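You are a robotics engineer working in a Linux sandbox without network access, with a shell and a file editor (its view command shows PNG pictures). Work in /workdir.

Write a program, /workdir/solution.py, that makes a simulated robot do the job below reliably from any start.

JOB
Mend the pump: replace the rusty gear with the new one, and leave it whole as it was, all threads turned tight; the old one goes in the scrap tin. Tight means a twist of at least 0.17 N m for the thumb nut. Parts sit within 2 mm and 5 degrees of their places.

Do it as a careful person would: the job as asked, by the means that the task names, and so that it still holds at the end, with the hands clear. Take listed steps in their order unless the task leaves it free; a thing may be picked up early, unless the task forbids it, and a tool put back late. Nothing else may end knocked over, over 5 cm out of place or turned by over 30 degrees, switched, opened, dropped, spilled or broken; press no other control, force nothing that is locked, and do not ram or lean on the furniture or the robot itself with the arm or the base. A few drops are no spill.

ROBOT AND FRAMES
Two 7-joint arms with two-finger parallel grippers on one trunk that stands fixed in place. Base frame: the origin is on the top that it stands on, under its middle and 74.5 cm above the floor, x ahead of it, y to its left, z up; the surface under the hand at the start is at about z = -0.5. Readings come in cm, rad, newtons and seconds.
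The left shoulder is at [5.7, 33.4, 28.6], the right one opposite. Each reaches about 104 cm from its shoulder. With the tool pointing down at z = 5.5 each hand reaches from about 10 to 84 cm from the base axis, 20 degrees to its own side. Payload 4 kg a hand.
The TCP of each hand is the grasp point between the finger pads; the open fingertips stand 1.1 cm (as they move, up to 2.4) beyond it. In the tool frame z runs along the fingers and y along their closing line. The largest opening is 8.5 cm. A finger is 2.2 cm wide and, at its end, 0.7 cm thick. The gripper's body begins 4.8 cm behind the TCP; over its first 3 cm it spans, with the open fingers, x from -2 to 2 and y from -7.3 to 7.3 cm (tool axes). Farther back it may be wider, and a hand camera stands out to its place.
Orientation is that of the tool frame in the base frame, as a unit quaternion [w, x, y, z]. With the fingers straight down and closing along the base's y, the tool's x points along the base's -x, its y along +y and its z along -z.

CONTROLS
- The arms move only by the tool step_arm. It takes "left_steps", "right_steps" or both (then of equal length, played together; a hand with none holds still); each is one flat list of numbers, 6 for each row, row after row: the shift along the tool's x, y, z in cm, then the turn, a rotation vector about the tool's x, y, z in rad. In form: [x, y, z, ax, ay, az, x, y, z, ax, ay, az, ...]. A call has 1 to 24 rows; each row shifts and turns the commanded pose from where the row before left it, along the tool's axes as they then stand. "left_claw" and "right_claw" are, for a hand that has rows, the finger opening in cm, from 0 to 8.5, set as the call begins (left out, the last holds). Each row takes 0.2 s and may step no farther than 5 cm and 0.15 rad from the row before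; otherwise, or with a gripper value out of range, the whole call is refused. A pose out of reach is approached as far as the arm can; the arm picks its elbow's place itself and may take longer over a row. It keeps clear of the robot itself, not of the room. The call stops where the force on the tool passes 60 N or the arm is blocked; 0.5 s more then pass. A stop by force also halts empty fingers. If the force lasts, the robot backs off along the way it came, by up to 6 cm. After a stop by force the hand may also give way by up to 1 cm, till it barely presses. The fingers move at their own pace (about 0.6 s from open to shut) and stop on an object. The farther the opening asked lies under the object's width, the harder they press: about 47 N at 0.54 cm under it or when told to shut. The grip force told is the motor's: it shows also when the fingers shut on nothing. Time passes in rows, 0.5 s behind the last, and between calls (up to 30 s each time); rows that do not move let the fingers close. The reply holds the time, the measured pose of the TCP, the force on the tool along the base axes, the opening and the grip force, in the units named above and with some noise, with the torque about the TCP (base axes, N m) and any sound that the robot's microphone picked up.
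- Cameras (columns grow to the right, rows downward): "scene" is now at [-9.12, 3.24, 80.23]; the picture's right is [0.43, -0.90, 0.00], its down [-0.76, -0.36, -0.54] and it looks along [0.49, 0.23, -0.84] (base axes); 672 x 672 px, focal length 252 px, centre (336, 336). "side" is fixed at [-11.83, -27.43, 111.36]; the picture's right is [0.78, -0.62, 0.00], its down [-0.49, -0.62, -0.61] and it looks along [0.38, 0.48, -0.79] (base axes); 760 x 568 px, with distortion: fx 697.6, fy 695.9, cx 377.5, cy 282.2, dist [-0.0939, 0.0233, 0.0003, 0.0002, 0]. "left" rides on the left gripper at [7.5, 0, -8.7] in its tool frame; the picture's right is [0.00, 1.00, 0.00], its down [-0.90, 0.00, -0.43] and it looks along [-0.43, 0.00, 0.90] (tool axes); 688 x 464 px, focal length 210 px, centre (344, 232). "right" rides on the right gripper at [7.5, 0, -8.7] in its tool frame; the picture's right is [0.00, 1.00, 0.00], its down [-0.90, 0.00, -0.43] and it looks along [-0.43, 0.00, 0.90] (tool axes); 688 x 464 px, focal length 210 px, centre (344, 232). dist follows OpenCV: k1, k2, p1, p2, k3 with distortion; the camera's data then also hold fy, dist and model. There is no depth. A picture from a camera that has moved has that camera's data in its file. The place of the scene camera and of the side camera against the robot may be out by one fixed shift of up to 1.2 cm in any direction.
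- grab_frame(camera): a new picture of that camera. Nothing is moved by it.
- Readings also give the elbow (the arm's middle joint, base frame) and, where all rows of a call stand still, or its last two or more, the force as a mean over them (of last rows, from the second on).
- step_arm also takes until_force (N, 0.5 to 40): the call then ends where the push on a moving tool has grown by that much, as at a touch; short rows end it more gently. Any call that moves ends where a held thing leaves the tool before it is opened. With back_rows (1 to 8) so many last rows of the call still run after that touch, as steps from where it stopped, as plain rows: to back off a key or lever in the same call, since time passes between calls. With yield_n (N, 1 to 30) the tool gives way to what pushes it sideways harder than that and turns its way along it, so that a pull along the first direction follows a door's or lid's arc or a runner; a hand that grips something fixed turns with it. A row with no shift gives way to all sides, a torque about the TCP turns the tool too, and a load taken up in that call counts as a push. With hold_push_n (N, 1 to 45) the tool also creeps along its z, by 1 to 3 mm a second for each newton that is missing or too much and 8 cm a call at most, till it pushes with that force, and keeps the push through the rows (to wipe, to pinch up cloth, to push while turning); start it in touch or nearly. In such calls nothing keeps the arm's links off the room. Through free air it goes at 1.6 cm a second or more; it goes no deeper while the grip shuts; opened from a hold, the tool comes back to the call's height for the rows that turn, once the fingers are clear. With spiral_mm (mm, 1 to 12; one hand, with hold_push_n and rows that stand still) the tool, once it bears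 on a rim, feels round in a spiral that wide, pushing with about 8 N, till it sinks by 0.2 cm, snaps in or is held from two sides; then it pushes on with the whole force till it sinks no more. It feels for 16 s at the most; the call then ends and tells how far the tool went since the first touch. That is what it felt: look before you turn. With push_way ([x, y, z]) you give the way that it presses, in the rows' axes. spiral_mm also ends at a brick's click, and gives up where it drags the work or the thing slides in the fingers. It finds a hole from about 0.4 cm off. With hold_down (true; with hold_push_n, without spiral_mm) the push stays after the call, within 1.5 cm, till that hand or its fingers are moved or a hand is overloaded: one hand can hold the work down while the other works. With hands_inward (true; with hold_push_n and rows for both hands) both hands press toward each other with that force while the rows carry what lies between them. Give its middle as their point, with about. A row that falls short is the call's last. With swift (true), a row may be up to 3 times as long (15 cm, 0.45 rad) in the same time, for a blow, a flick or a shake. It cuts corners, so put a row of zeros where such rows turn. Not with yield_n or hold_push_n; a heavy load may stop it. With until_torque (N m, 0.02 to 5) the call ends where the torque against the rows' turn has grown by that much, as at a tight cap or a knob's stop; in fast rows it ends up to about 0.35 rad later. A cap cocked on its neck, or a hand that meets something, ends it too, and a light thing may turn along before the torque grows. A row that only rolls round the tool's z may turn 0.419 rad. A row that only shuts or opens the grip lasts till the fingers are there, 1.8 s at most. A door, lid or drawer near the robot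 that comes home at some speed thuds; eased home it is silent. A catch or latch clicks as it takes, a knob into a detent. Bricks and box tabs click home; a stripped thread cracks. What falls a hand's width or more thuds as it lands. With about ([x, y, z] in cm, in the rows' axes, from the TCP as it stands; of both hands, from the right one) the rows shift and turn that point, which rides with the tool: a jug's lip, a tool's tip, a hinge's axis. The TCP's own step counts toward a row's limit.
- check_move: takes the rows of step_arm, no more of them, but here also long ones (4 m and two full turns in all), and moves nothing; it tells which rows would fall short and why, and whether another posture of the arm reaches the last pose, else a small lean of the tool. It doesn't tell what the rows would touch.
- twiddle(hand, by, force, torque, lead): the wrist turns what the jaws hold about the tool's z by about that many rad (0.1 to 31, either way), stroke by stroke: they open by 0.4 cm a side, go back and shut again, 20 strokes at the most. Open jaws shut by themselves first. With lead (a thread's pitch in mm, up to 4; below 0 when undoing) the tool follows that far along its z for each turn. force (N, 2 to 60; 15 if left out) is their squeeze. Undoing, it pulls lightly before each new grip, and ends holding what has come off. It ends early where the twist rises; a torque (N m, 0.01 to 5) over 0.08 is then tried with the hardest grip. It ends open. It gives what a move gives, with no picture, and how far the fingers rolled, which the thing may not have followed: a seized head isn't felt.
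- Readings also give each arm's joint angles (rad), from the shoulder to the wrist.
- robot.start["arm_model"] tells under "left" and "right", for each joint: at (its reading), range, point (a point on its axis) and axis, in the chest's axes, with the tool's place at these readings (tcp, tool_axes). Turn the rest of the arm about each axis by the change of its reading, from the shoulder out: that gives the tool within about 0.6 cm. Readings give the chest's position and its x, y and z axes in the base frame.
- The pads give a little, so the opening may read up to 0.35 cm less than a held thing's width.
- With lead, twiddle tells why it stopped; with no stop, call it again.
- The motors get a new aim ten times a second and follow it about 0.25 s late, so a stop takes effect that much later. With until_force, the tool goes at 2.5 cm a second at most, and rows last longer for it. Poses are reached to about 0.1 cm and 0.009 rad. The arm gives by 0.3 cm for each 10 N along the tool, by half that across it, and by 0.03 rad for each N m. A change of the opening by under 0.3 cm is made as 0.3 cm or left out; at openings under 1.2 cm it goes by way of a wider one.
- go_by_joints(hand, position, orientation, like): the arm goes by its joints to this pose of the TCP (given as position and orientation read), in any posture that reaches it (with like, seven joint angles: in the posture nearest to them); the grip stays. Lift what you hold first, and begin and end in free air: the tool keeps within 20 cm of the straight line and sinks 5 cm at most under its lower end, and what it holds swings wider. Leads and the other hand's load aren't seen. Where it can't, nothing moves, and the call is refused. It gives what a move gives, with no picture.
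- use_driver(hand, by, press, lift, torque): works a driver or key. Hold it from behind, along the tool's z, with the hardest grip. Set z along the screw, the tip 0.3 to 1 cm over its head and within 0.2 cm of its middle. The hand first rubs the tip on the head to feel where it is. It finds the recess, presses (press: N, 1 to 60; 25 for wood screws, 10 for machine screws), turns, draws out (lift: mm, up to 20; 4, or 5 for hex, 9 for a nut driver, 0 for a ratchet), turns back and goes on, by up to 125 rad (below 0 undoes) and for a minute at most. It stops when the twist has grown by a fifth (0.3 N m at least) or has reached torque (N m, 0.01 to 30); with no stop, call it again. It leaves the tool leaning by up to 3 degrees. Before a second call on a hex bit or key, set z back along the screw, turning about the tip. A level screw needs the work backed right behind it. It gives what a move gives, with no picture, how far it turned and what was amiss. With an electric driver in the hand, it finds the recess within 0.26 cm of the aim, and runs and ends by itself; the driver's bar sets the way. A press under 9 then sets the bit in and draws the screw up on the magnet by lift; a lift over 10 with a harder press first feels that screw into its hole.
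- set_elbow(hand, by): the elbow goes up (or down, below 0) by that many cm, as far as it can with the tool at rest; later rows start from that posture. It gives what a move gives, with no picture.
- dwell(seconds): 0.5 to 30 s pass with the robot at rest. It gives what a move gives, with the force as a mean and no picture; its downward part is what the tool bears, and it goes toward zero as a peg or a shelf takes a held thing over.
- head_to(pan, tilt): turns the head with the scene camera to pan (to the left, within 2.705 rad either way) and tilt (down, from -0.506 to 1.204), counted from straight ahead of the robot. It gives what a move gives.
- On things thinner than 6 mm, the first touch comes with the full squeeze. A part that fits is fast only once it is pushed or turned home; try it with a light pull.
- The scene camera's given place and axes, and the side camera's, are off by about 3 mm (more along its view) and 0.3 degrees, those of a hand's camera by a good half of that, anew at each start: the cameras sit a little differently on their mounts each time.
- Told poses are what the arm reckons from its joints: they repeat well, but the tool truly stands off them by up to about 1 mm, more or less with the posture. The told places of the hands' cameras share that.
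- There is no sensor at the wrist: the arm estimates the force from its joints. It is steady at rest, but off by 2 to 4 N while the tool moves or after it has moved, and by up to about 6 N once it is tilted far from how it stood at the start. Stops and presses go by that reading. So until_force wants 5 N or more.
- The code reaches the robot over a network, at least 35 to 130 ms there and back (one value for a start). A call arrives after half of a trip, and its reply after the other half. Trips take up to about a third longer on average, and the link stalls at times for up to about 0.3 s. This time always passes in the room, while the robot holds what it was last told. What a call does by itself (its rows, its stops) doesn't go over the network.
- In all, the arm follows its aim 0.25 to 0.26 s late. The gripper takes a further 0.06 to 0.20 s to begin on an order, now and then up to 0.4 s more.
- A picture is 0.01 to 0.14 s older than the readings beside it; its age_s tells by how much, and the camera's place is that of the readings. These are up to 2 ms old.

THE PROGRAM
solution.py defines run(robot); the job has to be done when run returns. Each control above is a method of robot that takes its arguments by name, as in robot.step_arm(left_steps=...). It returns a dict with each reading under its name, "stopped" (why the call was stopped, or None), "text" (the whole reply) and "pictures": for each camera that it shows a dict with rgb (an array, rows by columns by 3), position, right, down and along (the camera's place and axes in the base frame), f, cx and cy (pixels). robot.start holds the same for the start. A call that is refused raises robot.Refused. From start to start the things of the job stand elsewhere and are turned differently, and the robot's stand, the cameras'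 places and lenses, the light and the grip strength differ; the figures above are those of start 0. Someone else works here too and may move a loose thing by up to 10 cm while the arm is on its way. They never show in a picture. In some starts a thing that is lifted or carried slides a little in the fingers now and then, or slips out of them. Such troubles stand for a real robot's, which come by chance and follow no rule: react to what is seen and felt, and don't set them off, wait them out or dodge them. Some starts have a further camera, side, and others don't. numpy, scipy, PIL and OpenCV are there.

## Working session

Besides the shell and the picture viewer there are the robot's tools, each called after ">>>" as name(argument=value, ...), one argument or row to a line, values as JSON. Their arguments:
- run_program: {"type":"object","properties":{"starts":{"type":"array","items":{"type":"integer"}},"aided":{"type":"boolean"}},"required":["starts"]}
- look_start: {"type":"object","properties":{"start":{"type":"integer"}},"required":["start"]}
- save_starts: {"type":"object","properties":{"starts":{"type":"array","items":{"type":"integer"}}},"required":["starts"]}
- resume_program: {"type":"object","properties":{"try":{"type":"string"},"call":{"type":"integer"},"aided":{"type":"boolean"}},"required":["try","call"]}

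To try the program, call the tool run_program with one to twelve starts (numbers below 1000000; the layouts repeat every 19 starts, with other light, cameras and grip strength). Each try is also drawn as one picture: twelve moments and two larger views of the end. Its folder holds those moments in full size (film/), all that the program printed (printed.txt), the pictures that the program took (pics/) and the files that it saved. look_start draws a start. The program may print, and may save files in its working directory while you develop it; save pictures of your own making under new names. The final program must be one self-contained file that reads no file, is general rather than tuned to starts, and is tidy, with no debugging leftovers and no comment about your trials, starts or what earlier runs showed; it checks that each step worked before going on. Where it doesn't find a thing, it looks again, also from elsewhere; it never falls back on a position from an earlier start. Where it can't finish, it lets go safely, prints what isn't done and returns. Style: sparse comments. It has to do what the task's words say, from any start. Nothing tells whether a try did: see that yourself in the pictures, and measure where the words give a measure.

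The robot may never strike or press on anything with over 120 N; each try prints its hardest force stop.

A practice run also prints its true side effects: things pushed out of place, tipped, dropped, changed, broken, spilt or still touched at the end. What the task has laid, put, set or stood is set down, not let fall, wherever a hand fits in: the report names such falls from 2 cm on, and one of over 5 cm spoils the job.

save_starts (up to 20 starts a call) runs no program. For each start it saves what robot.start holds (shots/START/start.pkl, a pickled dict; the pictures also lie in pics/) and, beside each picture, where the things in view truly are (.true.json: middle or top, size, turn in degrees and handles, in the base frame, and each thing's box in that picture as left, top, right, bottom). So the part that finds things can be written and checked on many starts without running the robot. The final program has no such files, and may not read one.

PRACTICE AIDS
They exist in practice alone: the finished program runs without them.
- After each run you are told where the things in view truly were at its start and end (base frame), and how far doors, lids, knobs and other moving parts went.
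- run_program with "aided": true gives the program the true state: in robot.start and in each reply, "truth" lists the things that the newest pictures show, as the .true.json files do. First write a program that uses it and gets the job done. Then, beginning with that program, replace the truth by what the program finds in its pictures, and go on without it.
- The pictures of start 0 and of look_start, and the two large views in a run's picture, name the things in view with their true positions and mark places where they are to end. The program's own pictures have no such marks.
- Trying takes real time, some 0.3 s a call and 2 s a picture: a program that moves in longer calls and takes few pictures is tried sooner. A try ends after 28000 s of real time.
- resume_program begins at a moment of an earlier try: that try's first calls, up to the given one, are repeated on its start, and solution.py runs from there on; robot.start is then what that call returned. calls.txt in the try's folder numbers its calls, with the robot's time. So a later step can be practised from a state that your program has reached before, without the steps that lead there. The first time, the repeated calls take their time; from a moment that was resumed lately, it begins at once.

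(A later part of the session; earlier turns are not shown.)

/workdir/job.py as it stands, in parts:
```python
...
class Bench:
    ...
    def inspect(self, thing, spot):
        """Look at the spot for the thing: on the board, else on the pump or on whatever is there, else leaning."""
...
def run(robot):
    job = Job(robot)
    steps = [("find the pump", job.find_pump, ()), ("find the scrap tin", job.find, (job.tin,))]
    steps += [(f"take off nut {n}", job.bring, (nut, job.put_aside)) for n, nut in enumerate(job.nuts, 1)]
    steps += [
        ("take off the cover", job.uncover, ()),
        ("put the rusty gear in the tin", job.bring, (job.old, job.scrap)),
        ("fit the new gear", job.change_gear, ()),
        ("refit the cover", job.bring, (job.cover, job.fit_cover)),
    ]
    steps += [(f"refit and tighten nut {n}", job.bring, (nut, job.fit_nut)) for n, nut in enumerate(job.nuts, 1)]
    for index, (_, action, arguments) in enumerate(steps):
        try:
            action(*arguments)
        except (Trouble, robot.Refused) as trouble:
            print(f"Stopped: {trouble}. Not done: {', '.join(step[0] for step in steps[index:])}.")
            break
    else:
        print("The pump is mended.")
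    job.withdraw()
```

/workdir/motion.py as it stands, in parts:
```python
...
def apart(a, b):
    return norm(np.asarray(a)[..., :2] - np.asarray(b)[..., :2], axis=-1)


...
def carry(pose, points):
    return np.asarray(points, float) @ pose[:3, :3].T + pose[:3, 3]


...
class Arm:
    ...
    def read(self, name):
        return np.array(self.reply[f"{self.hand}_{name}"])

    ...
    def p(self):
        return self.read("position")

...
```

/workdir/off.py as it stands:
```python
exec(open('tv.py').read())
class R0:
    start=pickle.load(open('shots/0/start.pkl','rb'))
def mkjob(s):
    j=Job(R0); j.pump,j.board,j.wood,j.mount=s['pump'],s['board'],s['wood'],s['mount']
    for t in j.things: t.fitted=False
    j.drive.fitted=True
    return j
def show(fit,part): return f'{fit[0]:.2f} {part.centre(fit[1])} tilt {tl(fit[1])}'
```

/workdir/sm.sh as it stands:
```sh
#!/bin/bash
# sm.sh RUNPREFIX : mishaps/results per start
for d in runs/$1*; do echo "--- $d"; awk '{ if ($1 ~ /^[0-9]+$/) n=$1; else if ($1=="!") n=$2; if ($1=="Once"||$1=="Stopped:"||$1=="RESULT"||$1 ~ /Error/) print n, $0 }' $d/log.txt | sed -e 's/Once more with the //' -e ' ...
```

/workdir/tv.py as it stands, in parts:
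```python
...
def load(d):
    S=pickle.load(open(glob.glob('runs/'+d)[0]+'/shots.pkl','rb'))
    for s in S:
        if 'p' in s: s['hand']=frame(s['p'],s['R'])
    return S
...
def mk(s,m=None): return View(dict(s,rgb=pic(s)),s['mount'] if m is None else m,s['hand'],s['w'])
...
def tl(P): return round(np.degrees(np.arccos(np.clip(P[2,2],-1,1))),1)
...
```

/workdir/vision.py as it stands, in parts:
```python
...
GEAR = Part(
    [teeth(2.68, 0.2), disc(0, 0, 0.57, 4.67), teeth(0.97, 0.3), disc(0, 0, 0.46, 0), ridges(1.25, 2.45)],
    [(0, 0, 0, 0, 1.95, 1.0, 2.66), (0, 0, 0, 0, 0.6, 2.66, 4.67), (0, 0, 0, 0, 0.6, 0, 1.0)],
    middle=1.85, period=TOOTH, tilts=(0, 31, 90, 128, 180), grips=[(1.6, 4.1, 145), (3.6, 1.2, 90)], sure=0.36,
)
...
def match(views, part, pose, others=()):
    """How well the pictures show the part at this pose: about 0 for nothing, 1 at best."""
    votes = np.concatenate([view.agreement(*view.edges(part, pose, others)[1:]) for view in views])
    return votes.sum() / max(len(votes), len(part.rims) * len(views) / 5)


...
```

>>> run_program(
  starts=[205,0,1,2,3,4,5,6,7,8,9,13],
  aided=true,
)

```text
start 205: the program ran to its end; ended at 1485 s after 897 calls; force stops 0; side effects: none; picture: runs/023_start205/film.png
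truly, at the start (base frame, cm): drive gear middle [23.6, -9.0, 4.7], turned -84.0 degrees; new gear middle [33.6, -12.6, 3.4], turned 11.0 degrees; pump cover middle [23.8, -10.8, 5.4], turned -84.0 degrees; thumb nut middle [20.8, -6.6, 6.3], turned -84.0 degrees; thumb nut middle [25.9, -6.0, 6.5], turned -136.0 degrees; thumb nut middle [21.7, -15.5, 6.5], turned 114.0 degrees; thumb nut middle [26.9, -15.0, 6.3], turned -84.0 degrees; rusty gear middle [24.0, -12.6, 3.9], turned -69.0 degrees; pump scrap top [22.8, 12.8, 1.5], turned -84.0 degrees; leaflet middle [49.9, -8.0, 12.9], turned -83.0 degrees; scrap tin middle [22.8, 12.8, 2.6], turned -84.0 degrees; pump body middle [23.8, -10.8, 3.8], turned -84.0 degrees; pump board middle [24.3, -10.7, 0.9], turned -84.0 degrees
truly, at the end (base frame, cm): drive gear middle [23.7, -8.9, 4.7], turned -80.0 degrees; new gear middle [36.3, -26.3, 3.4], turned -136.0 degrees; pump cover middle [29.4, -33.9, 2.2], turned -84.0 degrees; thumb nut middle [21.9, 0.6, 2.3], turned 175.0 degrees; thumb nut middle [33.7, -4.5, 2.3], turned -6.0 degrees; thumb nut middle [34.2, -19.8, 2.3], turned -106.0 degrees; thumb nut middle [33.8, 7.5, 2.3], turned -40.0 degrees; rusty gear middle [22.6, 12.8, 3.8], turned 81.0 degrees; pump scrap top [22.8, 12.7, 1.5], turned -84.0 degrees; leaflet middle [49.9, -8.0, 12.9], turned -83.0 degrees; pump body middle [23.8, -10.8, 3.8], turned -84.0 degrees; pump board middle [24.3, -10.7, 0.9], turned -84.0 degrees
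897 calls 1484.8 s 2821 real; 8 mishaps; sag 16 19 (6, 698) done

start 0: the program ran to its end; ended at 2270 s after 1383 calls; force stops 0; side effects: none; picture: runs/023_start0/film.png
truly, at the start (base frame, cm): drive gear middle [29.2, 22.4, 4.6], turned -93.0 degrees; new gear middle [28.6, 2.7, 3.4], turned 55.0 degrees; pump cover middle [29.1, 20.6, 5.4], turned -93.0 degrees; thumb nut middle [26.7, 25.2, 6.2], turned -93.0 degrees; thumb nut middle [31.9, 25.0, 6.4], turned -10.0 degrees; thumb nut middle [26.3, 16.2, 6.2], turned -93.0 degrees; thumb nut middle [31.5, 16.0, 6.4], turned 98.0 degrees; rusty gear middle [29.0, 18.8, 3.9], turned -78.0 degrees; pump scrap top [31.7, 44.0, 1.4], turned -93.0 degrees; leaflet middle [55.1, 19.4, 12.8], turned -93.0 degrees; pump body middle [29.1, 20.6, 3.8], turned -93.0 degrees; pump board middle [29.6, 20.6, 0.9], turned -93.0 degrees; scrap tin middle [31.7, 44.0, 2.5], turned -93.0 degrees
truly, at the end (base frame, cm): drive gear middle [39.4, 25.1, 2.7], turned -117.0 degrees; new gear middle [29.1, 18.9, 3.9], turned -138.0 degrees; pump cover middle [37.6, -3.8, 2.2], turned -92.0 degrees; thumb nut middle [23.5, 9.0, 2.2], turned 122.0 degrees; thumb nut middle [40.6, 14.3, 2.2], turned -3.0 degrees; thumb nut middle [24.0, -9.4, 2.2], turned 102.0 degrees; thumb nut middle [37.5, 8.4, 2.2], turned -154.0 degrees; rusty gear middle [31.7, 43.7, 3.7], turned 77.0 degrees; pump scrap top [31.7, 44.0, 1.4], turned -93.0 degrees; pump body middle [29.1, 20.6, 3.8], turned -93.0 degrees; pump board middle [29.6, 20.6, 0.9], turned -93.0 degrees; scrap tin middle [31.7, 44.0, 2.5], turned -93.0 degrees; leaflet middle [55.1, 19.4, 12.8], turned -93.0 degrees
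1383 calls 2270.2 s 4241 real; 12 mishaps; sag 23 28 (4, 1276) done

start 1: the program ran to its end; ended at 2229 s after 1283 calls; force stops 0; side effects: none; picture: runs/023_start1/film.png
truly, at the start (base frame, cm): drive gear middle [33.0, 17.8, 4.8], turned -90.0 degrees; new gear middle [43.4, 2.3, 3.6], turned -55.0 degrees; pump cover middle [33.0, 16.0, 5.6], turned -90.0 degrees; thumb nut middle [30.4, 20.6, 6.4], turned -90.0 degrees; thumb nut middle [35.6, 20.5, 6.4], turned -90.0 degrees; thumb nut middle [30.4, 11.6, 6.4], turned 5.0 degrees; thumb nut middle [35.6, 11.5, 6.4], turned -90.0 degrees; rusty gear middle [33.0, 14.2, 4.1], turned -75.0 degrees; pump scrap top [34.6, 39.5, 1.6], turned -90.0 degrees; pump body middle [33.0, 16.0, 4.0], turned -90.0 degrees; scrap tin middle [34.6, 39.5, 2.7], turned -90.0 degrees; leaflet middle [59.3, 15.4, 13.0], turned -90.0 degrees; pump board middle [33.5, 16.0, 1.1], turned -90.0 degrees
truly, at the end (base frame, cm): drive gear middle [33.0, 17.9, 4.8], turned -102.0 degrees; new gear middle [44.0, 0.7, 3.6], turned 148.0 degrees; pump cover middle [34.9, -9.7, 2.4], turned -90.0 degrees; thumb nut middle [23.2, 11.7, 2.4], turned 168.0 degrees; thumb nut middle [44.0, 11.8, 2.4], turned 140.0 degrees; thumb nut middle [28.5, 3.6, 2.4], turned 9.0 degrees; thumb nut middle [44.1, 18.2, 2.4], turned 149.0 degrees; rusty gear middle [34.8, 39.1, 3.9], turned 77.0 degrees; pump scrap top [34.6, 39.6, 1.6], turned -90.0 degrees; leaflet middle [59.3, 15.4, 13.0], turned -90.0 degrees; pump body middle [33.0, 16.1, 4.0], turned -91.0 degrees; pump board middle [33.5, 16.1, 1.1], turned -90.0 degrees
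1283 calls 2228.7 s 4203 real; 16 mishaps; sag 20 21 (-4, 1243) done

start 2: the program ran to its end; ended at 3320 s after 1489 calls; force stops 0; side effects: none; picture: runs/023_start2/film.png
truly, at the start (base frame, cm): drive gear middle [28.1, 25.0, 4.8], turned -78.0 degrees; new gear middle [35.3, 14.5, 3.5], turned -41.0 degrees; pump cover middle [28.4, 23.2, 5.5], turned -78.0 degrees; thumb nut middle [24.9, 27.1, 6.4], turned -78.0 degrees; thumb nut middle [30.0, 28.2, 6.4], turned -78.0 degrees; thumb nut middle [26.8, 18.3, 6.5], turned -16.0 degrees; thumb nut middle [31.9, 19.4, 6.5], turned -93.0 degrees; rusty gear middle [28.8, 21.4, 4.0], turned -63.0 degrees; pump scrap top [25.0, 46.5, 1.6], turned -78.0 degrees; leaflet middle [54.0, 28.2, 13.0], turned -78.0 degrees; scrap tin middle [25.0, 46.5, 2.7], turned -78.0 degrees; pump body middle [28.4, 23.2, 3.9], turned -78.0 degrees; pump board middle [28.9, 23.3, 1.0], turned -78.0 degrees
truly, at the end (base frame, cm): drive gear middle [28.0, 25.1, 4.8], turned -77.0 degrees; new gear middle [29.1, 21.4, 5.1], turned -83.0 degrees; pump cover middle [32.7, -2.0, 2.3], turned -77.0 degrees; thumb nut middle [20.6, 13.1, 2.4], turned 172.0 degrees; thumb nut middle [39.5, 21.0, 2.4], turned 162.0 degrees; thumb nut middle [26.7, 10.0, 2.4], turned 104.0 degrees; thumb nut middle [42.8, 8.9, 2.4], turned -105.0 degrees; rusty gear middle [25.3, 46.3, 3.8], turned 96.0 degrees; pump scrap top [25.0, 46.5, 1.6], turned -78.0 degrees; pump body middle [28.4, 23.3, 3.9], turned -78.0 degrees; pump board middle [28.9, 23.3, 1.0], turned -78.0 degrees; leaflet middle [54.0, 28.2, 13.0], turned -78.0 degrees; scrap tin middle [25.0, 46.5, 2.7], turned -78.0 degrees
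1490 calls 3319.7 s 6610 real; 8 mishaps; sag 14 12 (-12, 1318) SystemExit: guard

start 3: the program ran to its end; ended at 1708 s after 1014 calls; force stops 0; side effects: none; picture: runs/023_start3/film.png
truly, at the start (base frame, cm): drive gear middle [32.4, 22.5, 4.9], turned -82.0 degrees; new gear middle [45.3, 16.4, 3.7], turned 145.0 degrees; pump cover middle [32.7, 20.7, 5.7], turned -82.0 degrees; thumb nut middle [29.4, 24.8, 6.5], turned -82.0 degrees; thumb nut middle [34.6, 25.6, 6.6], turned 94.0 degrees; thumb nut middle [30.7, 15.9, 6.6], turned 79.0 degrees; thumb nut middle [35.9, 16.7, 6.7], turned 143.0 degrees; rusty gear middle [32.9, 19.0, 4.2], turned -67.0 degrees; pump scrap top [30.8, 44.2, 1.7], turned -82.0 degrees; pump body middle [32.7, 20.7, 4.1], turned -82.0 degrees; scrap tin middle [30.8, 44.2, 2.8], turned -82.0 degrees; pump board middle [33.2, 20.8, 1.2], turned -82.0 degrees; leaflet middle [58.4, 25.8, 13.1], turned -81.0 degrees
truly, at the end (base frame, cm): drive gear middle [32.4, 22.6, 4.9], turned -80.0 degrees; new gear middle [33.0, 19.0, 4.2], turned 173.0 degrees; pump cover middle [34.6, -5.0, 2.5], turned -82.0 degrees; thumb nut middle [24.6, 10.9, 2.5], turned 158.0 degrees; thumb nut middle [44.6, 7.8, 2.5], turned 82.0 degrees; thumb nut middle [29.8, 7.2, 2.5], turned 75.0 degrees; thumb nut middle [41.5, 12.3, 2.5], turned 15.0 degrees; rusty gear middle [30.9, 44.2, 4.0], turned 93.0 degrees; pump scrap top [30.8, 44.2, 1.7], turned -82.0 degrees; pump body middle [32.7, 20.8, 4.1], turned -81.0 degrees; pump board middle [33.2, 20.8, 1.2], turned -82.0 degrees; scrap tin middle [30.8, 44.2, 2.8], turned -82.0 degrees; leaflet middle [58.4, 25.8, 13.1], turned -81.0 degrees
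1014 calls 1708.4 s 3454 real; 4 mishaps; sag 19 9 (-10, 854) done

start 4: the program ran to its end; ended at 2020 s after 1171 calls; force stops 0; side effects: none; picture: runs/023_start4/film.png
truly, at the start (base frame, cm): drive gear middle [39.2, -14.5, 4.8], turned -36.0 degrees; new gear middle [55.6, -30.1, 3.5], turned -88.0 degrees; pump cover middle [40.6, -15.6, 5.5], turned -36.0 degrees; thumb nut middle [35.5, -15.0, 6.6], turned -48.0 degrees; thumb nut middle [38.5, -10.8, 6.5], turned -11.0 degrees; thumb nut middle [42.7, -20.3, 6.4], turned -36.0 degrees; thumb nut middle [45.8, -16.1, 6.4], turned 155.0 degrees; rusty gear middle [42.1, -16.6, 4.0], turned -21.0 degrees; pump scrap top [22.5, -0.5, 1.6], turned -36.0 degrees; leaflet middle [56.0, 5.4, 12.9], turned -36.0 degrees; pump body middle [40.6, -15.6, 3.9], turned -36.0 degrees; pump board middle [40.9, -15.2, 1.0], turned -36.0 degrees; scrap tin middle [22.5, -0.5, 2.7], turned -36.0 degrees
truly, at the end (base frame, cm): drive gear middle [39.8, -28.6, 4.3], turned -96.0 degrees; new gear middle [41.2, -16.4, 4.2], turned -80.0 degrees; pump cover middle [64.8, -25.1, 2.3], turned -35.0 degrees; thumb nut middle [30.6, -9.8, 2.4], turned -149.0 degrees; thumb nut middle [42.7, -4.1, 2.4], turned -9.0 degrees; thumb nut middle [48.1, -26.9, 2.4], turned -168.0 degrees; thumb nut middle [51.6, -10.2, 2.4], turned 165.0 degrees; rusty gear middle [22.6, -0.5, 3.9], turned -106.0 degrees; pump scrap top [22.5, -0.5, 1.6], turned -36.0 degrees; pump body middle [40.6, -15.6, 3.9], turned -37.0 degrees; pump board middle [40.9, -15.2, 1.0], turned -36.0 degrees; leaflet middle [56.0, 5.5, 12.9], turned -36.0 degrees; scrap tin middle [22.5, -0.5, 2.7], turned -36.0 degrees
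1171 calls 2020.2 s 4210 real; 14 mishaps; sag 16 17 (5, 1171) done

start 5: the program ran to its end; ended at 2185 s after 1271 calls; force stops 0; side effects: none; picture: runs/023_start5/film.png
truly, at the start (base frame, cm): drive gear middle [23.9, -8.5, 4.3], turned -82.0 degrees; new gear middle [23.8, -23.3, 3.0], turned -171.0 degrees; pump cover middle [24.1, -10.3, 5.0], turned -82.0 degrees; thumb nut middle [20.9, -6.2, 6.1], turned -98.0 degrees; thumb nut middle [26.1, -5.4, 6.0], turned -94.0 degrees; thumb nut middle [22.2, -15.1, 5.9], turned -82.0 degrees; thumb nut middle [27.3, -14.4, 5.9], turned -82.0 degrees; rusty gear middle [24.4, -12.0, 3.5], turned -67.0 degrees; pump scrap top [22.4, 13.2, 1.1], turned -82.0 degrees; leaflet middle [50.0, -6.0, 12.4], turned -83.0 degrees; scrap tin middle [22.4, 13.2, 2.2], turned -82.0 degrees; pump body middle [24.1, -10.3, 3.4], turned -82.0 degrees; pump board middle [24.6, -10.2, 0.5], turned -82.0 degrees
truly, at the end (base frame, cm): drive gear middle [23.9, -8.4, 4.3], turned -83.0 degrees; new gear middle [24.3, -12.0, 3.5], turned -129.0 degrees; pump cover middle [34.9, -16.7, 1.8], turned -82.0 degrees; thumb nut middle [33.4, 8.4, 1.9], turned -38.0 degrees; thumb nut middle [22.0, 0.9, 1.9], turned 156.0 degrees; thumb nut middle [34.0, -4.0, 1.9], turned 180.0 degrees; thumb nut middle [35.1, -26.3, 1.9], turned 173.0 degrees; rusty gear middle [22.3, 13.5, 3.4], turned 124.0 degrees; pump scrap top [22.4, 13.2, 1.1], turned -82.0 degrees; pump body middle [24.1, -10.2, 3.4], turned -83.0 degrees; pump board middle [24.6, -10.2, 0.5], turned -82.0 degrees; leaflet middle [50.0, -6.0, 12.4], turned -83.0 degrees; scrap tin middle [22.4, 13.2, 2.2], turned -82.0 degrees
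1271 calls 2185.3 s 4352 real; 8 mishaps; sag 23 23 (7, 1174) done

start 6: the program ran to its end; ended at 1395 s after 879 calls; force stops 0; side effects: none; picture: runs/023_start6/film.png
truly, at the start (base frame, cm): drive gear middle [34.2, 11.7, 4.7], turned -120.0 degrees; new gear middle [24.6, -5.8, 3.4], turned -111.0 degrees; pump cover middle [33.3, 10.2, 5.4], turned -120.0 degrees; thumb nut middle [33.4, 15.4, 6.3], turned 42.0 degrees; thumb nut middle [37.9, 12.7, 6.4], turned 75.0 degrees; thumb nut middle [28.8, 7.6, 6.4], turned 172.0 degrees; thumb nut middle [33.3, 5.0, 6.2], turned -120.0 degrees; rusty gear middle [32.4, 8.6, 3.9], turned -105.0 degrees; pump scrap top [46.5, 29.7, 1.5], turned -120.0 degrees; leaflet middle [55.4, -4.6, 12.8], turned -120.0 degrees; pump body middle [33.3, 10.2, 3.8], turned -120.0 degrees; pump board middle [33.8, 9.9, 0.9], turned -120.0 degrees; scrap tin middle [46.5, 29.7, 2.6], turned -120.0 degrees
truly, at the end (base frame, cm): drive gear middle [34.2, 11.8, 4.7], turned -133.0 degrees; new gear middle [32.4, 8.4, 4.7], turned 178.0 degrees; pump cover middle [34.5, -6.8, 2.2], turned -120.0 degrees; thumb nut middle [27.3, 19.2, 2.3], turned 47.0 degrees; thumb nut middle [44.9, 9.3, 2.3], turned -51.0 degrees; thumb nut middle [24.0, 1.7, 2.3], turned -63.0 degrees; thumb nut middle [41.2, 1.8, 2.3], turned 120.0 degrees; rusty gear middle [47.1, 30.2, 3.8], turned 179.0 degrees; pump scrap top [46.5, 29.7, 1.5], turned -120.0 degrees; pump body middle [33.3, 10.2, 3.8], turned -120.0 degrees; pump board middle [33.8, 9.9, 0.9], turned -120.0 degrees; leaflet middle [55.4, -4.6, 12.8], turned -120.0 degrees; scrap tin middle [46.5, 29.7, 2.6], turned -120.0 degrees
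879 calls 1395.4 s 2374 real; 9 mishaps; sag 13 7 (7, 878) done

start 7: the program ran to its end; ended at 1896 s after 1064 calls; force stops 0; side effects: none; picture: runs/023_start7/film.png
truly, at the start (base frame, cm): drive gear middle [48.2, -4.5, 4.1], turned -13.0 degrees; new gear middle [66.5, 2.8, 2.9], turned 89.0 degrees; pump cover middle [50.0, -4.9, 4.9], turned -13.0 degrees; thumb nut middle [45.0, -6.4, 5.7], turned -13.0 degrees; thumb nut middle [46.2, -1.3, 5.7], turned -13.0 degrees; thumb nut middle [53.8, -8.4, 5.7], turned -13.0 degrees; thumb nut middle [54.9, -3.3, 5.9], turned 167.0 degrees; rusty gear middle [51.7, -5.3, 3.4], turned 2.0 degrees; pump scrap top [27.4, 1.9, 0.9], turned -13.0 degrees; leaflet middle [55.8, 20.4, 12.3], turned -13.0 degrees; pump body middle [50.0, -4.9, 3.3], turned -13.0 degrees; pump board middle [50.1, -4.4, 0.4], turned -13.0 degrees; scrap tin middle [27.4, 1.9, 2.0], turned -13.0 degrees
truly, at the end (base frame, cm): drive gear middle [48.2, -4.4, 4.1], turned -19.0 degrees; new gear middle [51.4, -5.5, 4.1], turned -61.0 degrees; pump cover middle [64.5, -15.1, 1.7], turned -13.0 degrees; thumb nut middle [42.9, -14.0, 1.7], turned -130.0 degrees; thumb nut middle [47.4, 6.5, 1.7], turned -117.0 degrees; thumb nut middle [52.4, -15.6, 1.7], turned -142.0 degrees; thumb nut middle [56.6, 3.6, 1.7], turned -69.0 degrees; rusty gear middle [27.3, 1.8, 3.3], turned 152.0 degrees; pump scrap top [27.4, 1.9, 0.9], turned -13.0 degrees; pump body middle [50.0, -4.8, 3.3], turned -13.0 degrees; pump board middle [50.1, -4.4, 0.4], turned -13.0 degrees; leaflet middle [55.8, 20.4, 12.3], turned -13.0 degrees; scrap tin middle [27.4, 1.9, 2.0], turned -13.0 degrees
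1064 calls 1895.9 s 4119 real; 11 mishaps; sag 17 17 (14, 1064) done

start 8: the program ran to its end; ended at 3133 s after 1465 calls; force stops 0; side effects: none; picture: runs/023_start8/film.png
truly, at the start (base frame, cm): drive gear middle [34.1, 8.8, 4.6], turned -125.0 degrees; new gear middle [24.0, -13.6, 3.3], turned -69.0 degrees; pump cover middle [33.1, 7.3, 5.3], turned -125.0 degrees; thumb nut middle [33.6, 12.5, 6.3], turned 149.0 degrees; thumb nut middle [37.8, 9.5, 6.3], turned -170.0 degrees; thumb nut middle [28.4, 5.1, 6.2], turned -125.0 degrees; thumb nut middle [32.6, 2.1, 6.3], turned -26.0 degrees; rusty gear middle [32.0, 5.8, 3.8], turned -110.0 degrees; pump scrap top [47.9, 25.6, 1.4], turned -125.0 degrees; leaflet middle [54.3, -7.7, 12.7], turned -125.0 degrees; pump body middle [33.1, 7.3, 3.7], turned -125.0 degrees; scrap tin middle [47.9, 25.6, 2.5], turned -125.0 degrees; pump board middle [33.5, 7.0, 0.8], turned -125.0 degrees
truly, at the end (base frame, cm): drive gear middle [21.5, 10.0, 4.1], turned -75.0 degrees; new gear middle [29.9, -16.1, 3.3], turned -20.0 degrees; pump cover middle [14.8, -10.1, 2.1], turned -126.0 degrees; thumb nut middle [38.1, 18.1, 2.2], turned 156.0 degrees; thumb nut middle [44.4, 5.0, 2.2], turned -172.0 degrees; thumb nut middle [38.9, -2.6, 2.2], turned 109.0 degrees; thumb nut middle [33.8, -7.7, 2.2], turned -27.0 degrees; rusty gear middle [48.4, 25.7, 3.7], turned 151.0 degrees; pump scrap top [47.9, 25.6, 1.4], turned -125.0 degrees; leaflet middle [54.3, -7.7, 12.7], turned -125.0 degrees; pump body middle [33.1, 7.3, 3.7], turned -126.0 degrees; pump board middle [33.5, 7.0, 0.8], turned -125.0 degrees; scrap tin middle [47.9, 25.6, 2.5], turned -125.0 degrees
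1465 calls 3132.8 s 6079 real; 9 mishaps; sag 20 21 (8, 1246) done

start 9: the program ran to its end; ended at 1383 s after 819 calls; force stops 0; side effects: none; picture: runs/023_start9/film.png
truly, at the start (base frame, cm): drive gear middle [45.1, 4.2, 4.6], turned -167.0 degrees; new gear middle [34.8, -1.1, 3.4], turned 23.0 degrees; pump cover middle [43.4, 3.7, 5.4], turned -167.0 degrees; thumb nut middle [47.2, 7.3, 6.4], turned -66.0 degrees; thumb nut middle [48.4, 2.3, 6.4], turned -176.0 degrees; thumb nut middle [38.4, 5.2, 6.2], turned -167.0 degrees; thumb nut middle [39.6, 0.2, 6.4], turned -118.0 degrees; rusty gear middle [41.6, 3.3, 3.9], turned -152.0 degrees; pump scrap top [66.6, 7.7, 1.4], turned -167.0 degrees; leaflet middle [47.2, -22.2, 12.8], turned -167.0 degrees; pump body middle [43.4, 3.7, 3.8], turned -167.0 degrees; pump board middle [43.5, 3.2, 0.9], turned -167.0 degrees; scrap tin middle [66.6, 7.7, 2.5], turned -167.0 degrees
truly, at the end (base frame, cm): drive gear middle [45.2, 4.1, 4.6], turned -166.0 degrees; new gear middle [13.2, -1.0, 3.1], turned 105.0 degrees; pump cover middle [26.2, 6.0, 2.2], turned -166.0 degrees; thumb nut middle [45.8, 15.1, 2.2], turned 63.0 degrees; thumb nut middle [50.5, -5.1, 2.2], turned -178.0 degrees; thumb nut middle [36.3, 12.8, 2.2], turned 92.0 degrees; thumb nut middle [41.0, -7.6, 2.2], turned 10.0 degrees; rusty gear middle [66.7, 7.5, 3.8], turned 98.0 degrees; pump scrap top [66.6, 7.7, 1.4], turned -167.0 degrees; leaflet middle [47.2, -22.2, 12.8], turned -167.0 degrees; pump body middle [43.4, 3.7, 3.8], turned -166.0 degrees; pump board middle [43.5, 3.2, 0.9], turned -167.0 degrees
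819 calls 1383.1 s 2710 real; 8 mishaps; sag 15 9 (14, 819) done

start 13: the program ran to its end; ended at 1530 s after 904 calls; force stops 0; side effects: none; picture: runs/023_start13/film.png
truly, at the start (base frame, cm): drive gear middle [26.0, 26.8, 4.5], turned -85.0 degrees; new gear middle [29.4, 4.6, 3.2], turned 17.0 degrees; pump cover middle [26.1, 25.0, 5.2], turned -85.0 degrees; thumb nut middle [23.1, 29.3, 6.2], turned -150.0 degrees; thumb nut middle [28.3, 29.8, 6.3], turned -137.0 degrees; thumb nut middle [24.0, 20.3, 6.3], turned 129.0 degrees; thumb nut middle [29.1, 20.8, 6.2], turned -20.0 degrees; rusty gear middle [26.3, 23.3, 3.7], turned -70.0 degrees; pump scrap top [25.5, 48.6, 1.3], turned -85.0 degrees; leaflet middle [52.0, 27.4, 12.6], turned -85.0 degrees; pump body middle [26.1, 25.0, 3.6], turned -85.0 degrees; pump board middle [26.6, 25.1, 0.7], turned -85.0 degrees; scrap tin middle [25.5, 48.6, 2.4], turned -85.0 degrees
truly, at the end (base frame, cm): drive gear middle [25.9, 26.9, 4.5], turned -85.0 degrees; new gear middle [26.3, 23.2, 3.7], turned 111.0 degrees; pump cover middle [37.9, 3.3, 2.0], turned -85.0 degrees; thumb nut middle [37.4, 23.8, 2.1], turned -159.0 degrees; thumb nut middle [37.1, 17.3, 2.1], turned -21.0 degrees; thumb nut middle [23.5, 12.7, 2.1], turned 19.0 degrees; thumb nut middle [23.3, 5.1, 2.1], turned -19.0 degrees; rusty gear middle [25.2, 48.5, 3.5], turned 64.0 degrees; pump scrap top [25.5, 48.6, 1.3], turned -85.0 degrees; pump body middle [26.1, 25.0, 3.6], turned -84.0 degrees; pump board middle [26.6, 25.1, 0.7], turned -85.0 degrees; scrap tin middle [25.5, 48.6, 2.4], turned -85.0 degrees; leaflet middle [52.0, 27.4, 12.6], turned -85.0 degrees
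904 calls 1530.4 s 3083 real; 2 mishaps; sag 14 5 (-11, 774) done
```

```bash
cd /workdir; ./sm.sh 023 90 | sed -e 's/new gear: //;s/RESULT //;s/dropped new gear at [^]]*\]/drop/;s/the new gear //' | grep -v ' held ' | tr '\n' ';' | sed 's/---/\n/g'; grep -n -B8 -A3 'SystemExit' runs/023_start2/log.txt | grep File | cut -c1-100 | tail -3
```

```text
 runs/023_start0;165x thumb nut: the thumb nut slipped out.;2x 723 regrip.;790x slipped out.;817x drop [(([2. , 1. , 4.7]), 0)];863x drop [(([1.6, 0.3, 3.5]), 80)];896x is no longer where it was.;944x regrip.;975x drop [(([3.9, 9.2, 2.1]), 90)];1012x drop [(([3.9, 9.2, 2.1]), 90)];1069x something is in the way.;2x 1082 needs a fresh grip.;1221x slipped out.;2x 1274 needs a fresh grip.;1381x fitted;
 runs/023_start1;637x drop [(([ 1.8, -0.2, 3.9]), 24)];683x the hand met something.;3x 698 the fingers missed the new gear.;2x 787 the hand met something.;843x drop [(([ 1.7, -0.9, 3.8]), 88)];876x is no longer where it was.;921x regrip.;954x drop [(([2.4, 0.1, 3.6]), 78)];999x the hand met something.;1013x the fingers missed the new gear.;1039x is no longer where it was.;1061x the fingers missed the new gear.;1115x something is in the way.;3x 1127 regrip.;1278x FAIL too many mishaps with the new gear;
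 runs/023_start13;599x drop [(([1.8, 0.3, 4.2]), 29)];652x regrip.;682x drop [(([ 3.1, -0.6, 4.7]), 0)];731x drop [(([ 1.8, -2.3, 5.6]), 36)];772x regrip.;806x drop [(([4.7, 0. , 5.6]), 0)];840x drop [(([ 1.2, -2.8, 5.6]), 0)];902x fitted;
 runs/023_start2;632x regrip.;663x drop [(([ 1.5, -0.1, 4. ]), 21)];697x is no longer where it was.;743x regrip.;775x drop [(([1.9, 0.3, 3.9]), 63)];920x the hand met something.;2x 1014 is no longer where it was.;2x 1323 the hand met something.;
 runs/023_start205;631x drop [(([ 2. , -0.2, 3.8]), 50)];6x 673 the hand met something.;2x 850 regrip.;892x FAIL too many mishaps with the new gear;
 runs/023_start3;607x drop [(([2. , 0.2, 3.8]), 38)];657x drop [(([ 1.5, -0.1, 3.7]), 66)];712x regrip.;743x drop [(([1.9, 2.5, 5.6]), 0)];780x drop [(([ 2. , -0.5, 3.6]), 76)];813x the hand met something.;851x regrip.;880x drop [(([12.9, -0.6, 1.8]), 125)];937x needs a fresh grip.;1012x fitted;
 runs/023_start4;608x drop [(([ 1.8, -0.1, 4. ]), 25)];3x 635 the hand met something.;720x regrip.;752x drop [(([1.9, 0.2, 3.8]), 54)];808x drop [(([2.4, 0.3, 3.7]), 73)];862x slipped out.;893x drop [(([ 1.1, -0.3, 3.1]), 121)];952x regrip.;1051x drop [(([ 1.1, -0.3, 3.1]), 121)];1101x slipped out.;7x 1134 the hand met something.;1158x FAIL too many mishaps with the new gear;
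 runs/023_start5;639x slipped out.;668x drop [(([ 2. , -0.1, 3.8]), 37)];723x regrip.;751x drop [(([2.1, 0.2, 4. ]), 56)];840x regrip.;892x slipped out.;925x drop [(([ 2.5, -0.2, 3.5]), 79)];2x 986 regrip.;1055x drop [(([ 1.7, -0.6, 3.7]), 88)];1122x slipped out.;1171x regrip.;1204x drop [(([ 1. , -3. , 5.5]), 0)];1269x fitted;
 runs/023_start6;510x rusty gear: the rusty gear slipped out.;610x drop [(([ 1.6, -0.2, 3.8]), 38)];660x drop [(([ 1.9, -0. , 3.7]), 57)];4x 710 the hand met something.;792x the fingers missed the new gear.;822x out of reach.;852x the hand met something.;866x the fingers missed the new gear.;866x FAIL too many mishaps with the new gear;
 runs/023_start7;647x drop [(([2.6, 0.1, 3.5]), 79)];692x slipped out.;738x drop [(([2.3, 0.4, 3.6]), 72)];771x the fingers missed the new gear.;810x slipped out.;840x drop [(([ 1.6, -0.6, 3.8]), 90)];2x 877 the hand met something.;921x the fingers missed the new gear.;948x is no longer where it was.;2x 971 the fingers missed the new gear.;2x 1035 the hand met something.;1061x FAIL too many mishaps with the new gear;
 runs/023_start8;626x drop [(([2. , 0.1, 3.9]), 16)];672x drop [(([ 2.1, -0.1, 3.8]), 37)];725x regrip.;755x drop [(([1.9, 0.1, 3.9]), 54)];903x is no longer where it was.;1078x the fingers missed the new gear.;1131x regrip.;3x 1169 the hand met something.;2x 1249 regrip.;1460x FAIL too many mishaps with the new gear;
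 runs/023_start9;602x drop [(([ 1.7, -0.2, 4.1]), 27)];655x drop [(([2.6, 0.9, 4.7]), 0)];704x drop [(([2.5, 0. , 3.8]), 65)];8x 748 something is in the way.;808x FAIL too many mishaps with the new gear;348-  File "solution.py", line 749, in go
350-  File "solution.py", line 154, in step
353-  File "solution.py", line 1342, in f
```

```bash
cd /workdir && cat > l2.sh <<'E'
#!/bin/bash
# l2.sh RUN FROM TO
awk -v a=$2 -v b=$3 '{ if ($1 ~ /^[0-9]+$/) n=$1; else if ($1=="!") n=$2; if (n>=a && n<=b) print }' runs/$1/log.txt | grep -v -E ' (stroke|free_spot|track|check_move|set_elbow|bring|rise) |^==' | sed -e 's/  */ /g' -e 's/step_arm //' -e 's/; the commanded pose is now the measured one//' -e 's/\[new gear \[V V V\].*\]\] ->/->/' -e 's/ t[0-9]* / /' -e 's/Once more with the //' -e 's/stopped in //;s/ (.* hand)//' | uniq | cut -c1-${4:-130}
E
chmod +x l2.sh; ./l2.sh 023_start205 631 892; echo; ./l2.sh 023_start9 704 770
```

```text
RESULT dropped new gear at [ 1.76 0.39 13.05] [(array([ 2. , -0.2, 3.8]), 50)]
 true [([23.8, -12.8, 4.9], -128.0, 50)]
663 recognise -> [0.27 <[ 23.66 -12.83 3.32] yaw 127.8 tilt 88.0>] 
663 recognise -> [0.43 <[ 23. -13.21 5.77] yaw 130.3 tilt 131.7>] 
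663 find -> <[ 23. -13.21 5.77] yaw 130.3 tilt 131.7> 
 true [([23.8, -12.8, 4.9], -128.0, 50)]
664 choose -> [<[ 25.32 -12.78 7.79] yaw 20.8 tilt 146.6> 4.10] 
 ! 673 row 7: touch
new gear: the hand met something.
686 recognise -> [0.24 <[ 23.61 -12.74 3.5 ] yaw 131.7 tilt 88.3>] 
686 recognise -> [0.41 <[ 23.01 -13.23 5.76] yaw 109.9 tilt 132.1>] 
686 find -> <[ 23.01 -13.23 5.76] yaw 109.9 tilt 132.1> 
 true [([23.8, -12.8, 4.9], -128.0, 50)]
687 choose -> [<[ 26.63 -10.43 7.02] yaw -152.2 tilt 126.1> 1.20] 
 ! 701 row 9: touch
new gear: the hand met something.
716 recognise -> [0.42 <[ 22.97 -13.24 5.61] yaw 109.7 tilt 130.2>] 
716 find -> <[ 22.97 -13.24 5.61] yaw 109.7 tilt 130.2> 
 true [([23.7, -12.8, 4.9], -129.0, 50)]
717 choose -> [<[ 25.7 -12.71 7.76] yaw -153.4 tilt 135.7> 4.10] 
 ! 731 row 7: touch
new gear: the hand met something.
744 recognise -> [0.22 <[ 25.19 -14.53 1.44] yaw -125.4 tilt 29.5>] 
744 recognise -> [0.41 <[ 22.95 -13.24 5.81] yaw 109.4 tilt 132.3>] 
744 find -> <[ 22.95 -13.24 5.81] yaw 109.4 tilt 132.3> 
 true [([23.7, -12.8, 4.9], -129.0, 50)]
745 choose -> [<[ 25.55 -12.73 7.75] yaw 24.7 tilt 138.4> 4.10] 
 ! 756 row 7: touch
new gear: the hand met something.
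770 recognise -> [0.21 <[ 23.9 -13.25 3.85] yaw 125.5 tilt 89.7>] 
770 recognise -> [0.40 <[ 22.95 -13.25 5.74] yaw 110.0 tilt 131.5>] 
770 find -> <[ 22.95 -13.25 5.74] yaw 110.0 tilt 131.5> 
 true [([23.7, -12.8, 4.9], -129.0, 50)]
771 choose -> [<[ 25.07 -11.43 7.37] yaw 32.7 tilt 141.1> 4.10] 
 ! 783 row 5: touch
new gear: the hand met something.
796 recognise -> [0.27 <[ 26.02 -10.37 3.56] yaw -43.7 tilt 86.3>] 
796 recognise -> [0.42 <[ 22.95 -13.25 5.72] yaw 109.5 tilt 131.2>] 
796 find -> <[ 22.95 -13.25 5.72] yaw 109.5 tilt 131.2> 
 true [([23.7, -12.8, 4.9], -129.0, 50)]
797 choose -> [<[ 25.36 -11.27 7.18] yaw -153.2 tilt 127.0> 4.10] 
 ! 810 row 5: touch
new gear: the hand met something.
825 recognise -> [0.42 <[ 22.97 -13.27 5.71] yaw 130.1 tilt 131.6>] 
825 find -> <[ 22.97 -13.27 5.71] yaw 130.1 tilt 131.6> 
 true [([23.7, -12.8, 4.9], -128.0, 50)]
826 choose -> [<[ 23.99 -12.22 7.19] yaw 43.2 tilt 168.6> 4.10] 
840 take_up -> None hold <[-1.53 -0.21 1.41] yaw -87.3 tilt 45.0> slid False
 true [([23.8, -12.8, 4.9], -127.0, 52)]
842 check_hold [] -> V hold <[-1.53 -0.21 1.41] yaw -87.3 tilt 45.0> slid False
843 choose -> [<[ 33.21 -13.99 5.07] yaw 0.0 tilt 127.9> 4.10] 
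 ! 849 row 10: touch
 ! 850 row 4: touch
850 lower -> 0.27 d [ 0.08 -0.02] z 4.26 F [1.6 4.1 2.4] Tz -0.57 w 3.72 j [ 0.43 1.03 -2.46]
new gear: regrip.
867 recognise -> [0.49 <[ 37.57 -14.46 3.16] yaw -93.7 tilt 89.8>] 
867 find -> <[ 37.57 -14.46 3.16] yaw -93.7 tilt 89.8> 
 true [([35.2, -14.3, 3.2], 86.0, 90)]
868 choose -> [<[ 34.47 -14.25 4.73] yaw 176.2 tilt 150.2> 4.10] 
883 take_up -> None hold <[-1.91 0. 2.9 ] yaw -98.8 tilt 120.0> slid False
 true [([35.2, -14.3, 3.2], 85.0, 90)]
885 check_hold [] -> V hold <[-1.91 0. 2.9 ] yaw -98.8 tilt 120.0> slid False
886 choose -> [<[ 36.99 -24.9 4.79] yaw -120.0 tilt 143.8> 4.10] 
 ! 892 row 12: touch
892 lower -> -0.11 d [-0.01 -0.11] z 3.60 F [-2. -0.4 3.5] Tz 0.1 w 4.07 j [-0.62 -0.11 1.41]
new gear: regrip.
RESULT FAIL too many mishaps with the new gear
done

RESULT dropped new gear at [-0.36 0.55 12.98] [(array([2.5, 0. , 3.8]), 65)]
723 recognise -> [0.09 <[43.59 3.74 1. ] yaw 104.5 tilt 31.0>] 
723 recognise -> [0.42 <[39.9 2.69 5.21] yaw 101.9 tilt 113.5>] 
723 find -> <[39.9 2.69 5.21] yaw 101.9 tilt 113.5> 
 true [([41.0, 3.1, 4.8], -48.0, 65)]
724 choose -> [<[43.26 3.79 6.5 ] yaw -161.9 tilt 121.5> 4.10] 
738 take_up -> None hold <[0.74 0. 3.68] yaw 81.0 tilt 125.0> slid False
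 true [([41.0, 3.0, 4.8], -49.0, 66)]
740 check_hold [] -> V hold <[0.74 0. 3.68] yaw 81.0 tilt 125.0> slid False
741 choose -> [<[53.91 16.34 4.68] yaw -135.0 tilt 145.0> 4.10] 
 ! 747 row 4: touch
 ! 748 row 4: touch
748 lower -> 0.96 d [0.08 0.04] z 4.60 F [ 1.1 -0.5 -1.4] Tz 0.05 w 4.1 j [0.03 0.99 0.85]
new gear: something is in the way.
750 check_hold [] -> V hold <[0.74 0. 3.68] yaw 81.0 tilt 125.0> slid False
751 choose -> [<[ 30.49 -10.64 4.68] yaw 15.0 tilt 145.0> 4.10] 
 ! 757 row 5: touch
 ! 758 row 4: touch
758 lower -> 0.97 d [ 0.1 -0.14] z 4.61 F [ 0.2 -0.7 0.8] Tz 0.08 w 4.1 j [ 0. -0.55 -0.71]
new gear: something is in the way.
760 check_hold [] -> V hold <[0.74 0. 3.68] yaw 81.0 tilt 125.0> slid False
761 choose -> [<[36.33 -9.25 4.68] yaw 15.0 tilt 145.0> 4.10] 
 ! 765 row 4: touch
 ! 766 row 4: touch
766 lower -> 0.97 d [-0.01 0.04] z 4.61 F [ 0.5 -0.4 0. ] Tz -0.01 w 4.1 j [ 0.01 -0.51 -0.69]
new gear: something is in the way.
768 check_hold [] -> V hold <[0.74 0. 3.68] yaw 81.0 tilt 125.0> slid False
769 choose -> [<[56.46 9.49 4.68] yaw 45.0 tilt 145.0> 4.10] 
```

```bash
cd /workdir && nproc && cat > gb.py <<'E'
import sys; ARGS=sys.argv[1:]; sys.argv=['x']
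import os; os.environ['OMP_NUM_THREADS']='1'; os.environ['OPENBLAS_NUM_THREADS']='1'
exec(open('/workdir/off.py').read())
import re, multiprocessing as mp
cv2.setNumThreads(1)
if not os.path.exists('/tmp/gb.pkl'):
    C=[]
    for d in sorted(glob.glob('runs/023*')):
        S=load(d[5:]); seen=[]
        for l in open(d+'/log.txt'):
            m=re.match(r'(\d+) t\d+ recognise \[new gear \[V V V\] \[([^]]*)\]',l)
            if not m: continue
            n,spot=int(m[1]),np.array(m[2].split(),float)
            G=[s for s in S if s['call']<=n][-3:]
            t=[t for s in G for t in s['truth'] if t['name']=='new gear']
            dr=[t for s in G for t in s['truth'] if t['name']=='drive gear']
            if not t or not dr or apart(dr[-1]['centre'],G[0]['pump'][:3,3])>2: continue
            t=t[-1]; key=np.r_[t['centre'],t['tilt']/10,spot[:2]]
            if apart(spot,G[0]['pump'][:3,3])>7 or any(norm(key-k)<.8 for k in seen): continue
            seen.append(key); C.append((d[14:],n,spot,G,t))
    pickle.dump(C,open('/tmp/gb.pkl','wb'))
C=pickle.load(open('/tmp/gb.pkl','rb'))
def one(c):
    d,n,spot,G,t=c
    j=mkjob(G[-1]); V=[mk(s) for s in G]; j.circle=lambda *a:V
    t0=time.process_time(); sc,P=j.inspect(j.new,spot)
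    K=carry(P,GEAR.skin); e=norm((K.max(0)+K.min(0))/2-t['centre'])
    ok=abs(tl(P)-t['tilt'])<8 and e<.6
    return d,n,round(float(apart(spot,t['centre'])),1),t['tilt'],tl(P),round(e,1),round(float(sc),2),ok,round(time.process_time()-t0),P
if __name__=='__main__' and ARGS[:1]==['go']:
    with mp.Pool(os.cpu_count()) as p: R=p.map(one,C,1)
    pickle.dump(R,open('/tmp/gbr.pkl','wb'))
    print('ok',[(r[3],r[6]) for r in sorted(R,key=lambda r:r[3]) if r[7]])
    for r in R:
        if not r[7] and (r[2]<2.5 or r[6]>.25): print(*r[:9])
    print(len(R), np.mean([r[8] for r in R]))
E
time python gb.py go
```

```text
2
Still running in the background as job /tmp/bash_jobs.1000/e487e6803e34 (pid 8734).
```

```bash
cd /workdir && ps aux | grep gb.py | head -5 | cut -c1-150; ls -la /tmp/gb.pkl; python -c "
import pickle; C=pickle.load(open('/tmp/gb.pkl','rb')); print(len(C))"; cat /tmp/bash_jobs.1000/e487e6803e34/std*
```

```text
agent     8958  0.0  0.0   4320  2676 ?        S    22:51   0:00 grep gb.py
-rw-r--r-- 1 agent agent 31244752 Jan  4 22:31 /tmp/gb.pkl
71
2
```

```bash
cd /workdir && ./l2.sh 023_start0 975 1070; echo; ./l2.sh 023_start4 893 1060
```

```text
RESULT dropped new gear at [-0.13 1.54 13.02] [(array([3.9, 9.2, 2.1]), 90)]
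996 recognise -> [0.22 <[30.58 20.74 1.04] yaw -1.4 tilt 30.1>] 
996 recognise -> [0.50 <[29.2 22.44 1.5 ] yaw -2.1 tilt 0.0>] 
996 find -> <[29.2 22.44 1.5 ] yaw -2.1 tilt 0.0> 
 true [([38.1, 16.3, 3.1], 127.0, 90)]
997 choose -> [<[29.2 22.44 6.9 ] yaw -47.9 tilt 180.0> 1.20] 
1010 take_up -> None hold <[-0. 0. 5.4] yaw -45.8 tilt 180.0> slid False
 true [([38.1, 16.3, 3.1], 127.0, 90)]
RESULT held [10.56 -2.55 7.56] 90
RESULT dropped new gear at [ 0.51 2.26 13.03] [(array([3.9, 9.2, 2.1]), 90)]
1033 recognise -> [0.16 <[30.58 20.74 2.97] yaw 100.6 tilt 88.0>] 
1033 recognise -> [0.20 <[32.61 20.23 3.86] yaw -76.7 tilt 24.0>] 
1033 candidates -> [[37.69 16.22 2.85] [41.62 14.55 2.85] [31.45 16.74 2.85]] 
1044 recognise -> [0.46 <[36.22 14.84 3.06] yaw 128.4 tilt 89.9>] 
1044 find -> <[36.22 14.84 3.06] yaw 128.4 tilt 89.9> 
 true [([38.1, 16.3, 3.1], 127.0, 90)]
1045 choose -> [<[38.09 16.89 4.75] yaw 34.4 tilt 159.0> 4.10] 
1061 take_up -> None hold <[-2.2 -0. 2.39] yaw -97.5 tilt 105.0> slid False
 true [([37.8, 15.9, 3.1], 123.0, 91)]
1063 check_hold [] -> V hold <[-2.2 -0. 2.39] yaw -97.5 tilt 105.0> slid False
1064 choose -> [<[39.58 25.41 4.75] yaw 15.0 tilt 143.8> 4.10] 
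 ! 1068 row 4: touch
 ! 1069 row 4: touch
1069 lower -> 0.94 d [0.03 0.03] z 4.69 F [ 1.2 -0.3 2.1] Tz -0.13 w 3.72 j [ 0.63 0.05 -1.12]
new gear: something is in the way.

RESULT dropped new gear at [ 4.28 0.3 12.93] [(array([ 1.1, -0.3, 3.1]), 121)]
913 recognise -> [0.24 <[ 46.91 -18.24 2.86] yaw -128.6 tilt 91.1>] 
913 recognise -> [0.20 <[ 41.89 -18.68 3.25] yaw 52.5 tilt 94.6>] 
913 candidates -> [[48.66 -4.17 2.98] [ 42.12 -17.36 2.98] [44.45 -3.58 2.98]] 
926 recognise -> [0.38 <[49.95 -1.78 2.98] yaw -81.3 tilt 101.1>] 
926 recognise -> [0.38 <[49.93 -1.77 2.91] yaw -80.3 tilt 99.7>] 
926 find -> <[49.93 -1.77 2.91] yaw -80.3 tilt 99.7> 
 true [([41.3, -16.5, 4.2], -81.0, 121)]
927 choose -> [<[45.36 -2.86 3.92] yaw -166.6 tilt 165.3> 1.20] 
943 take_up -> None hold <[-4.28 0. 2.17] yaw -91.9 tilt 95.0> slid False
 true [([41.3, -16.5, 4.2], -81.0, 121)]
945 check_hold [] -> V hold <[-4.28 0. 2.17] yaw -91.9 tilt 95.0> slid False
946 choose -> [<[ 58.25 -15.16 6.18] yaw 120.0 tilt 120.0> 1.20] 
 ! 952 row 11: touch
952 lower -> -0.02 d [ 0.06 -0.04] z 5.03 F [ 1.2 -1.1 -1.6] Tz 0.33 w 1.16 j [-0.57 -0.31 2.18]
new gear: regrip.
968 recognise -> [0.29 <[ 58.52 -15.57 1.25] yaw -136.8 tilt 30.6>] 
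968 recognise -> [0.30 <[ 58.53 -15.57 1.25] yaw -136.8 tilt 30.6>] 
968 candidates -> [[ 58.19 -14.86 2.98] [ 48.18 -26.43 2.98] [ 54.02 -21.41 2.98]] 
980 recognise -> [0.33 <[ 58.52 -15.57 1.29] yaw -162.8 tilt 30.8>] 
980 recognise -> [0.33 <[ 58.52 -15.57 1.29] yaw -136.9 tilt 30.8>] 
991 recognise -> [0 <[ 45.99 -27.19 2.69] yaw 54.7 tilt 94.9>] 
991 recognise -> [0 <[ 46.14 -26.87 1.58] yaw 51.7 tilt 94.4>] 
1002 recognise -> [0 <[ 53.44 -18.63 4.79] yaw 0.9 tilt 130.9>] 
1002 recognise -> [0 <[ 53.04 -20.22 0.79] yaw 52.3 tilt 92.5>] 
1014 candidates -> [[ 56.61 -12.78 2.98] [ 60.65 -15.72 2.98] [51.88 -9.93 2.98]] 
1025 recognise -> [0.31 <[ 58.5 -15.61 1.25] yaw -137.4 tilt 30.9>] 
1025 recognise -> [0.20 <[ 57.77 -14.4 4.08] yaw -11.4 tilt 164.3>] 
1036 recognise -> [0.11 <[ 61.48 -13. 4.14] yaw -32.9 tilt 122.5>] 
1036 recognise -> [0.13 <[ 61.01 -16.57 2.55] yaw -147.2 tilt 89.9>] 
1036 find -> <[ 58.52 -15.57 1.29] yaw -136.9 tilt 30.8> 
 true [([41.3, -16.5, 4.2], -81.0, 121)]
1037 choose -> [<[ 57.13 -13.18 5.93] yaw -59.7 tilt 149.2> 1.20] 
1049 take_up -> None hold <[-0. 0. 5.4] yaw 75.2 tilt 180.0> slid False
 true [([41.3, -16.5, 4.2], -81.0, 121)]
RESULT held [-7.12 15.33 2.02] 121
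RESULT dropped new gear at [ 5.24 -2.34 14.17] [(array([ 1.1, -0.3, 3.1]), 121)]
```

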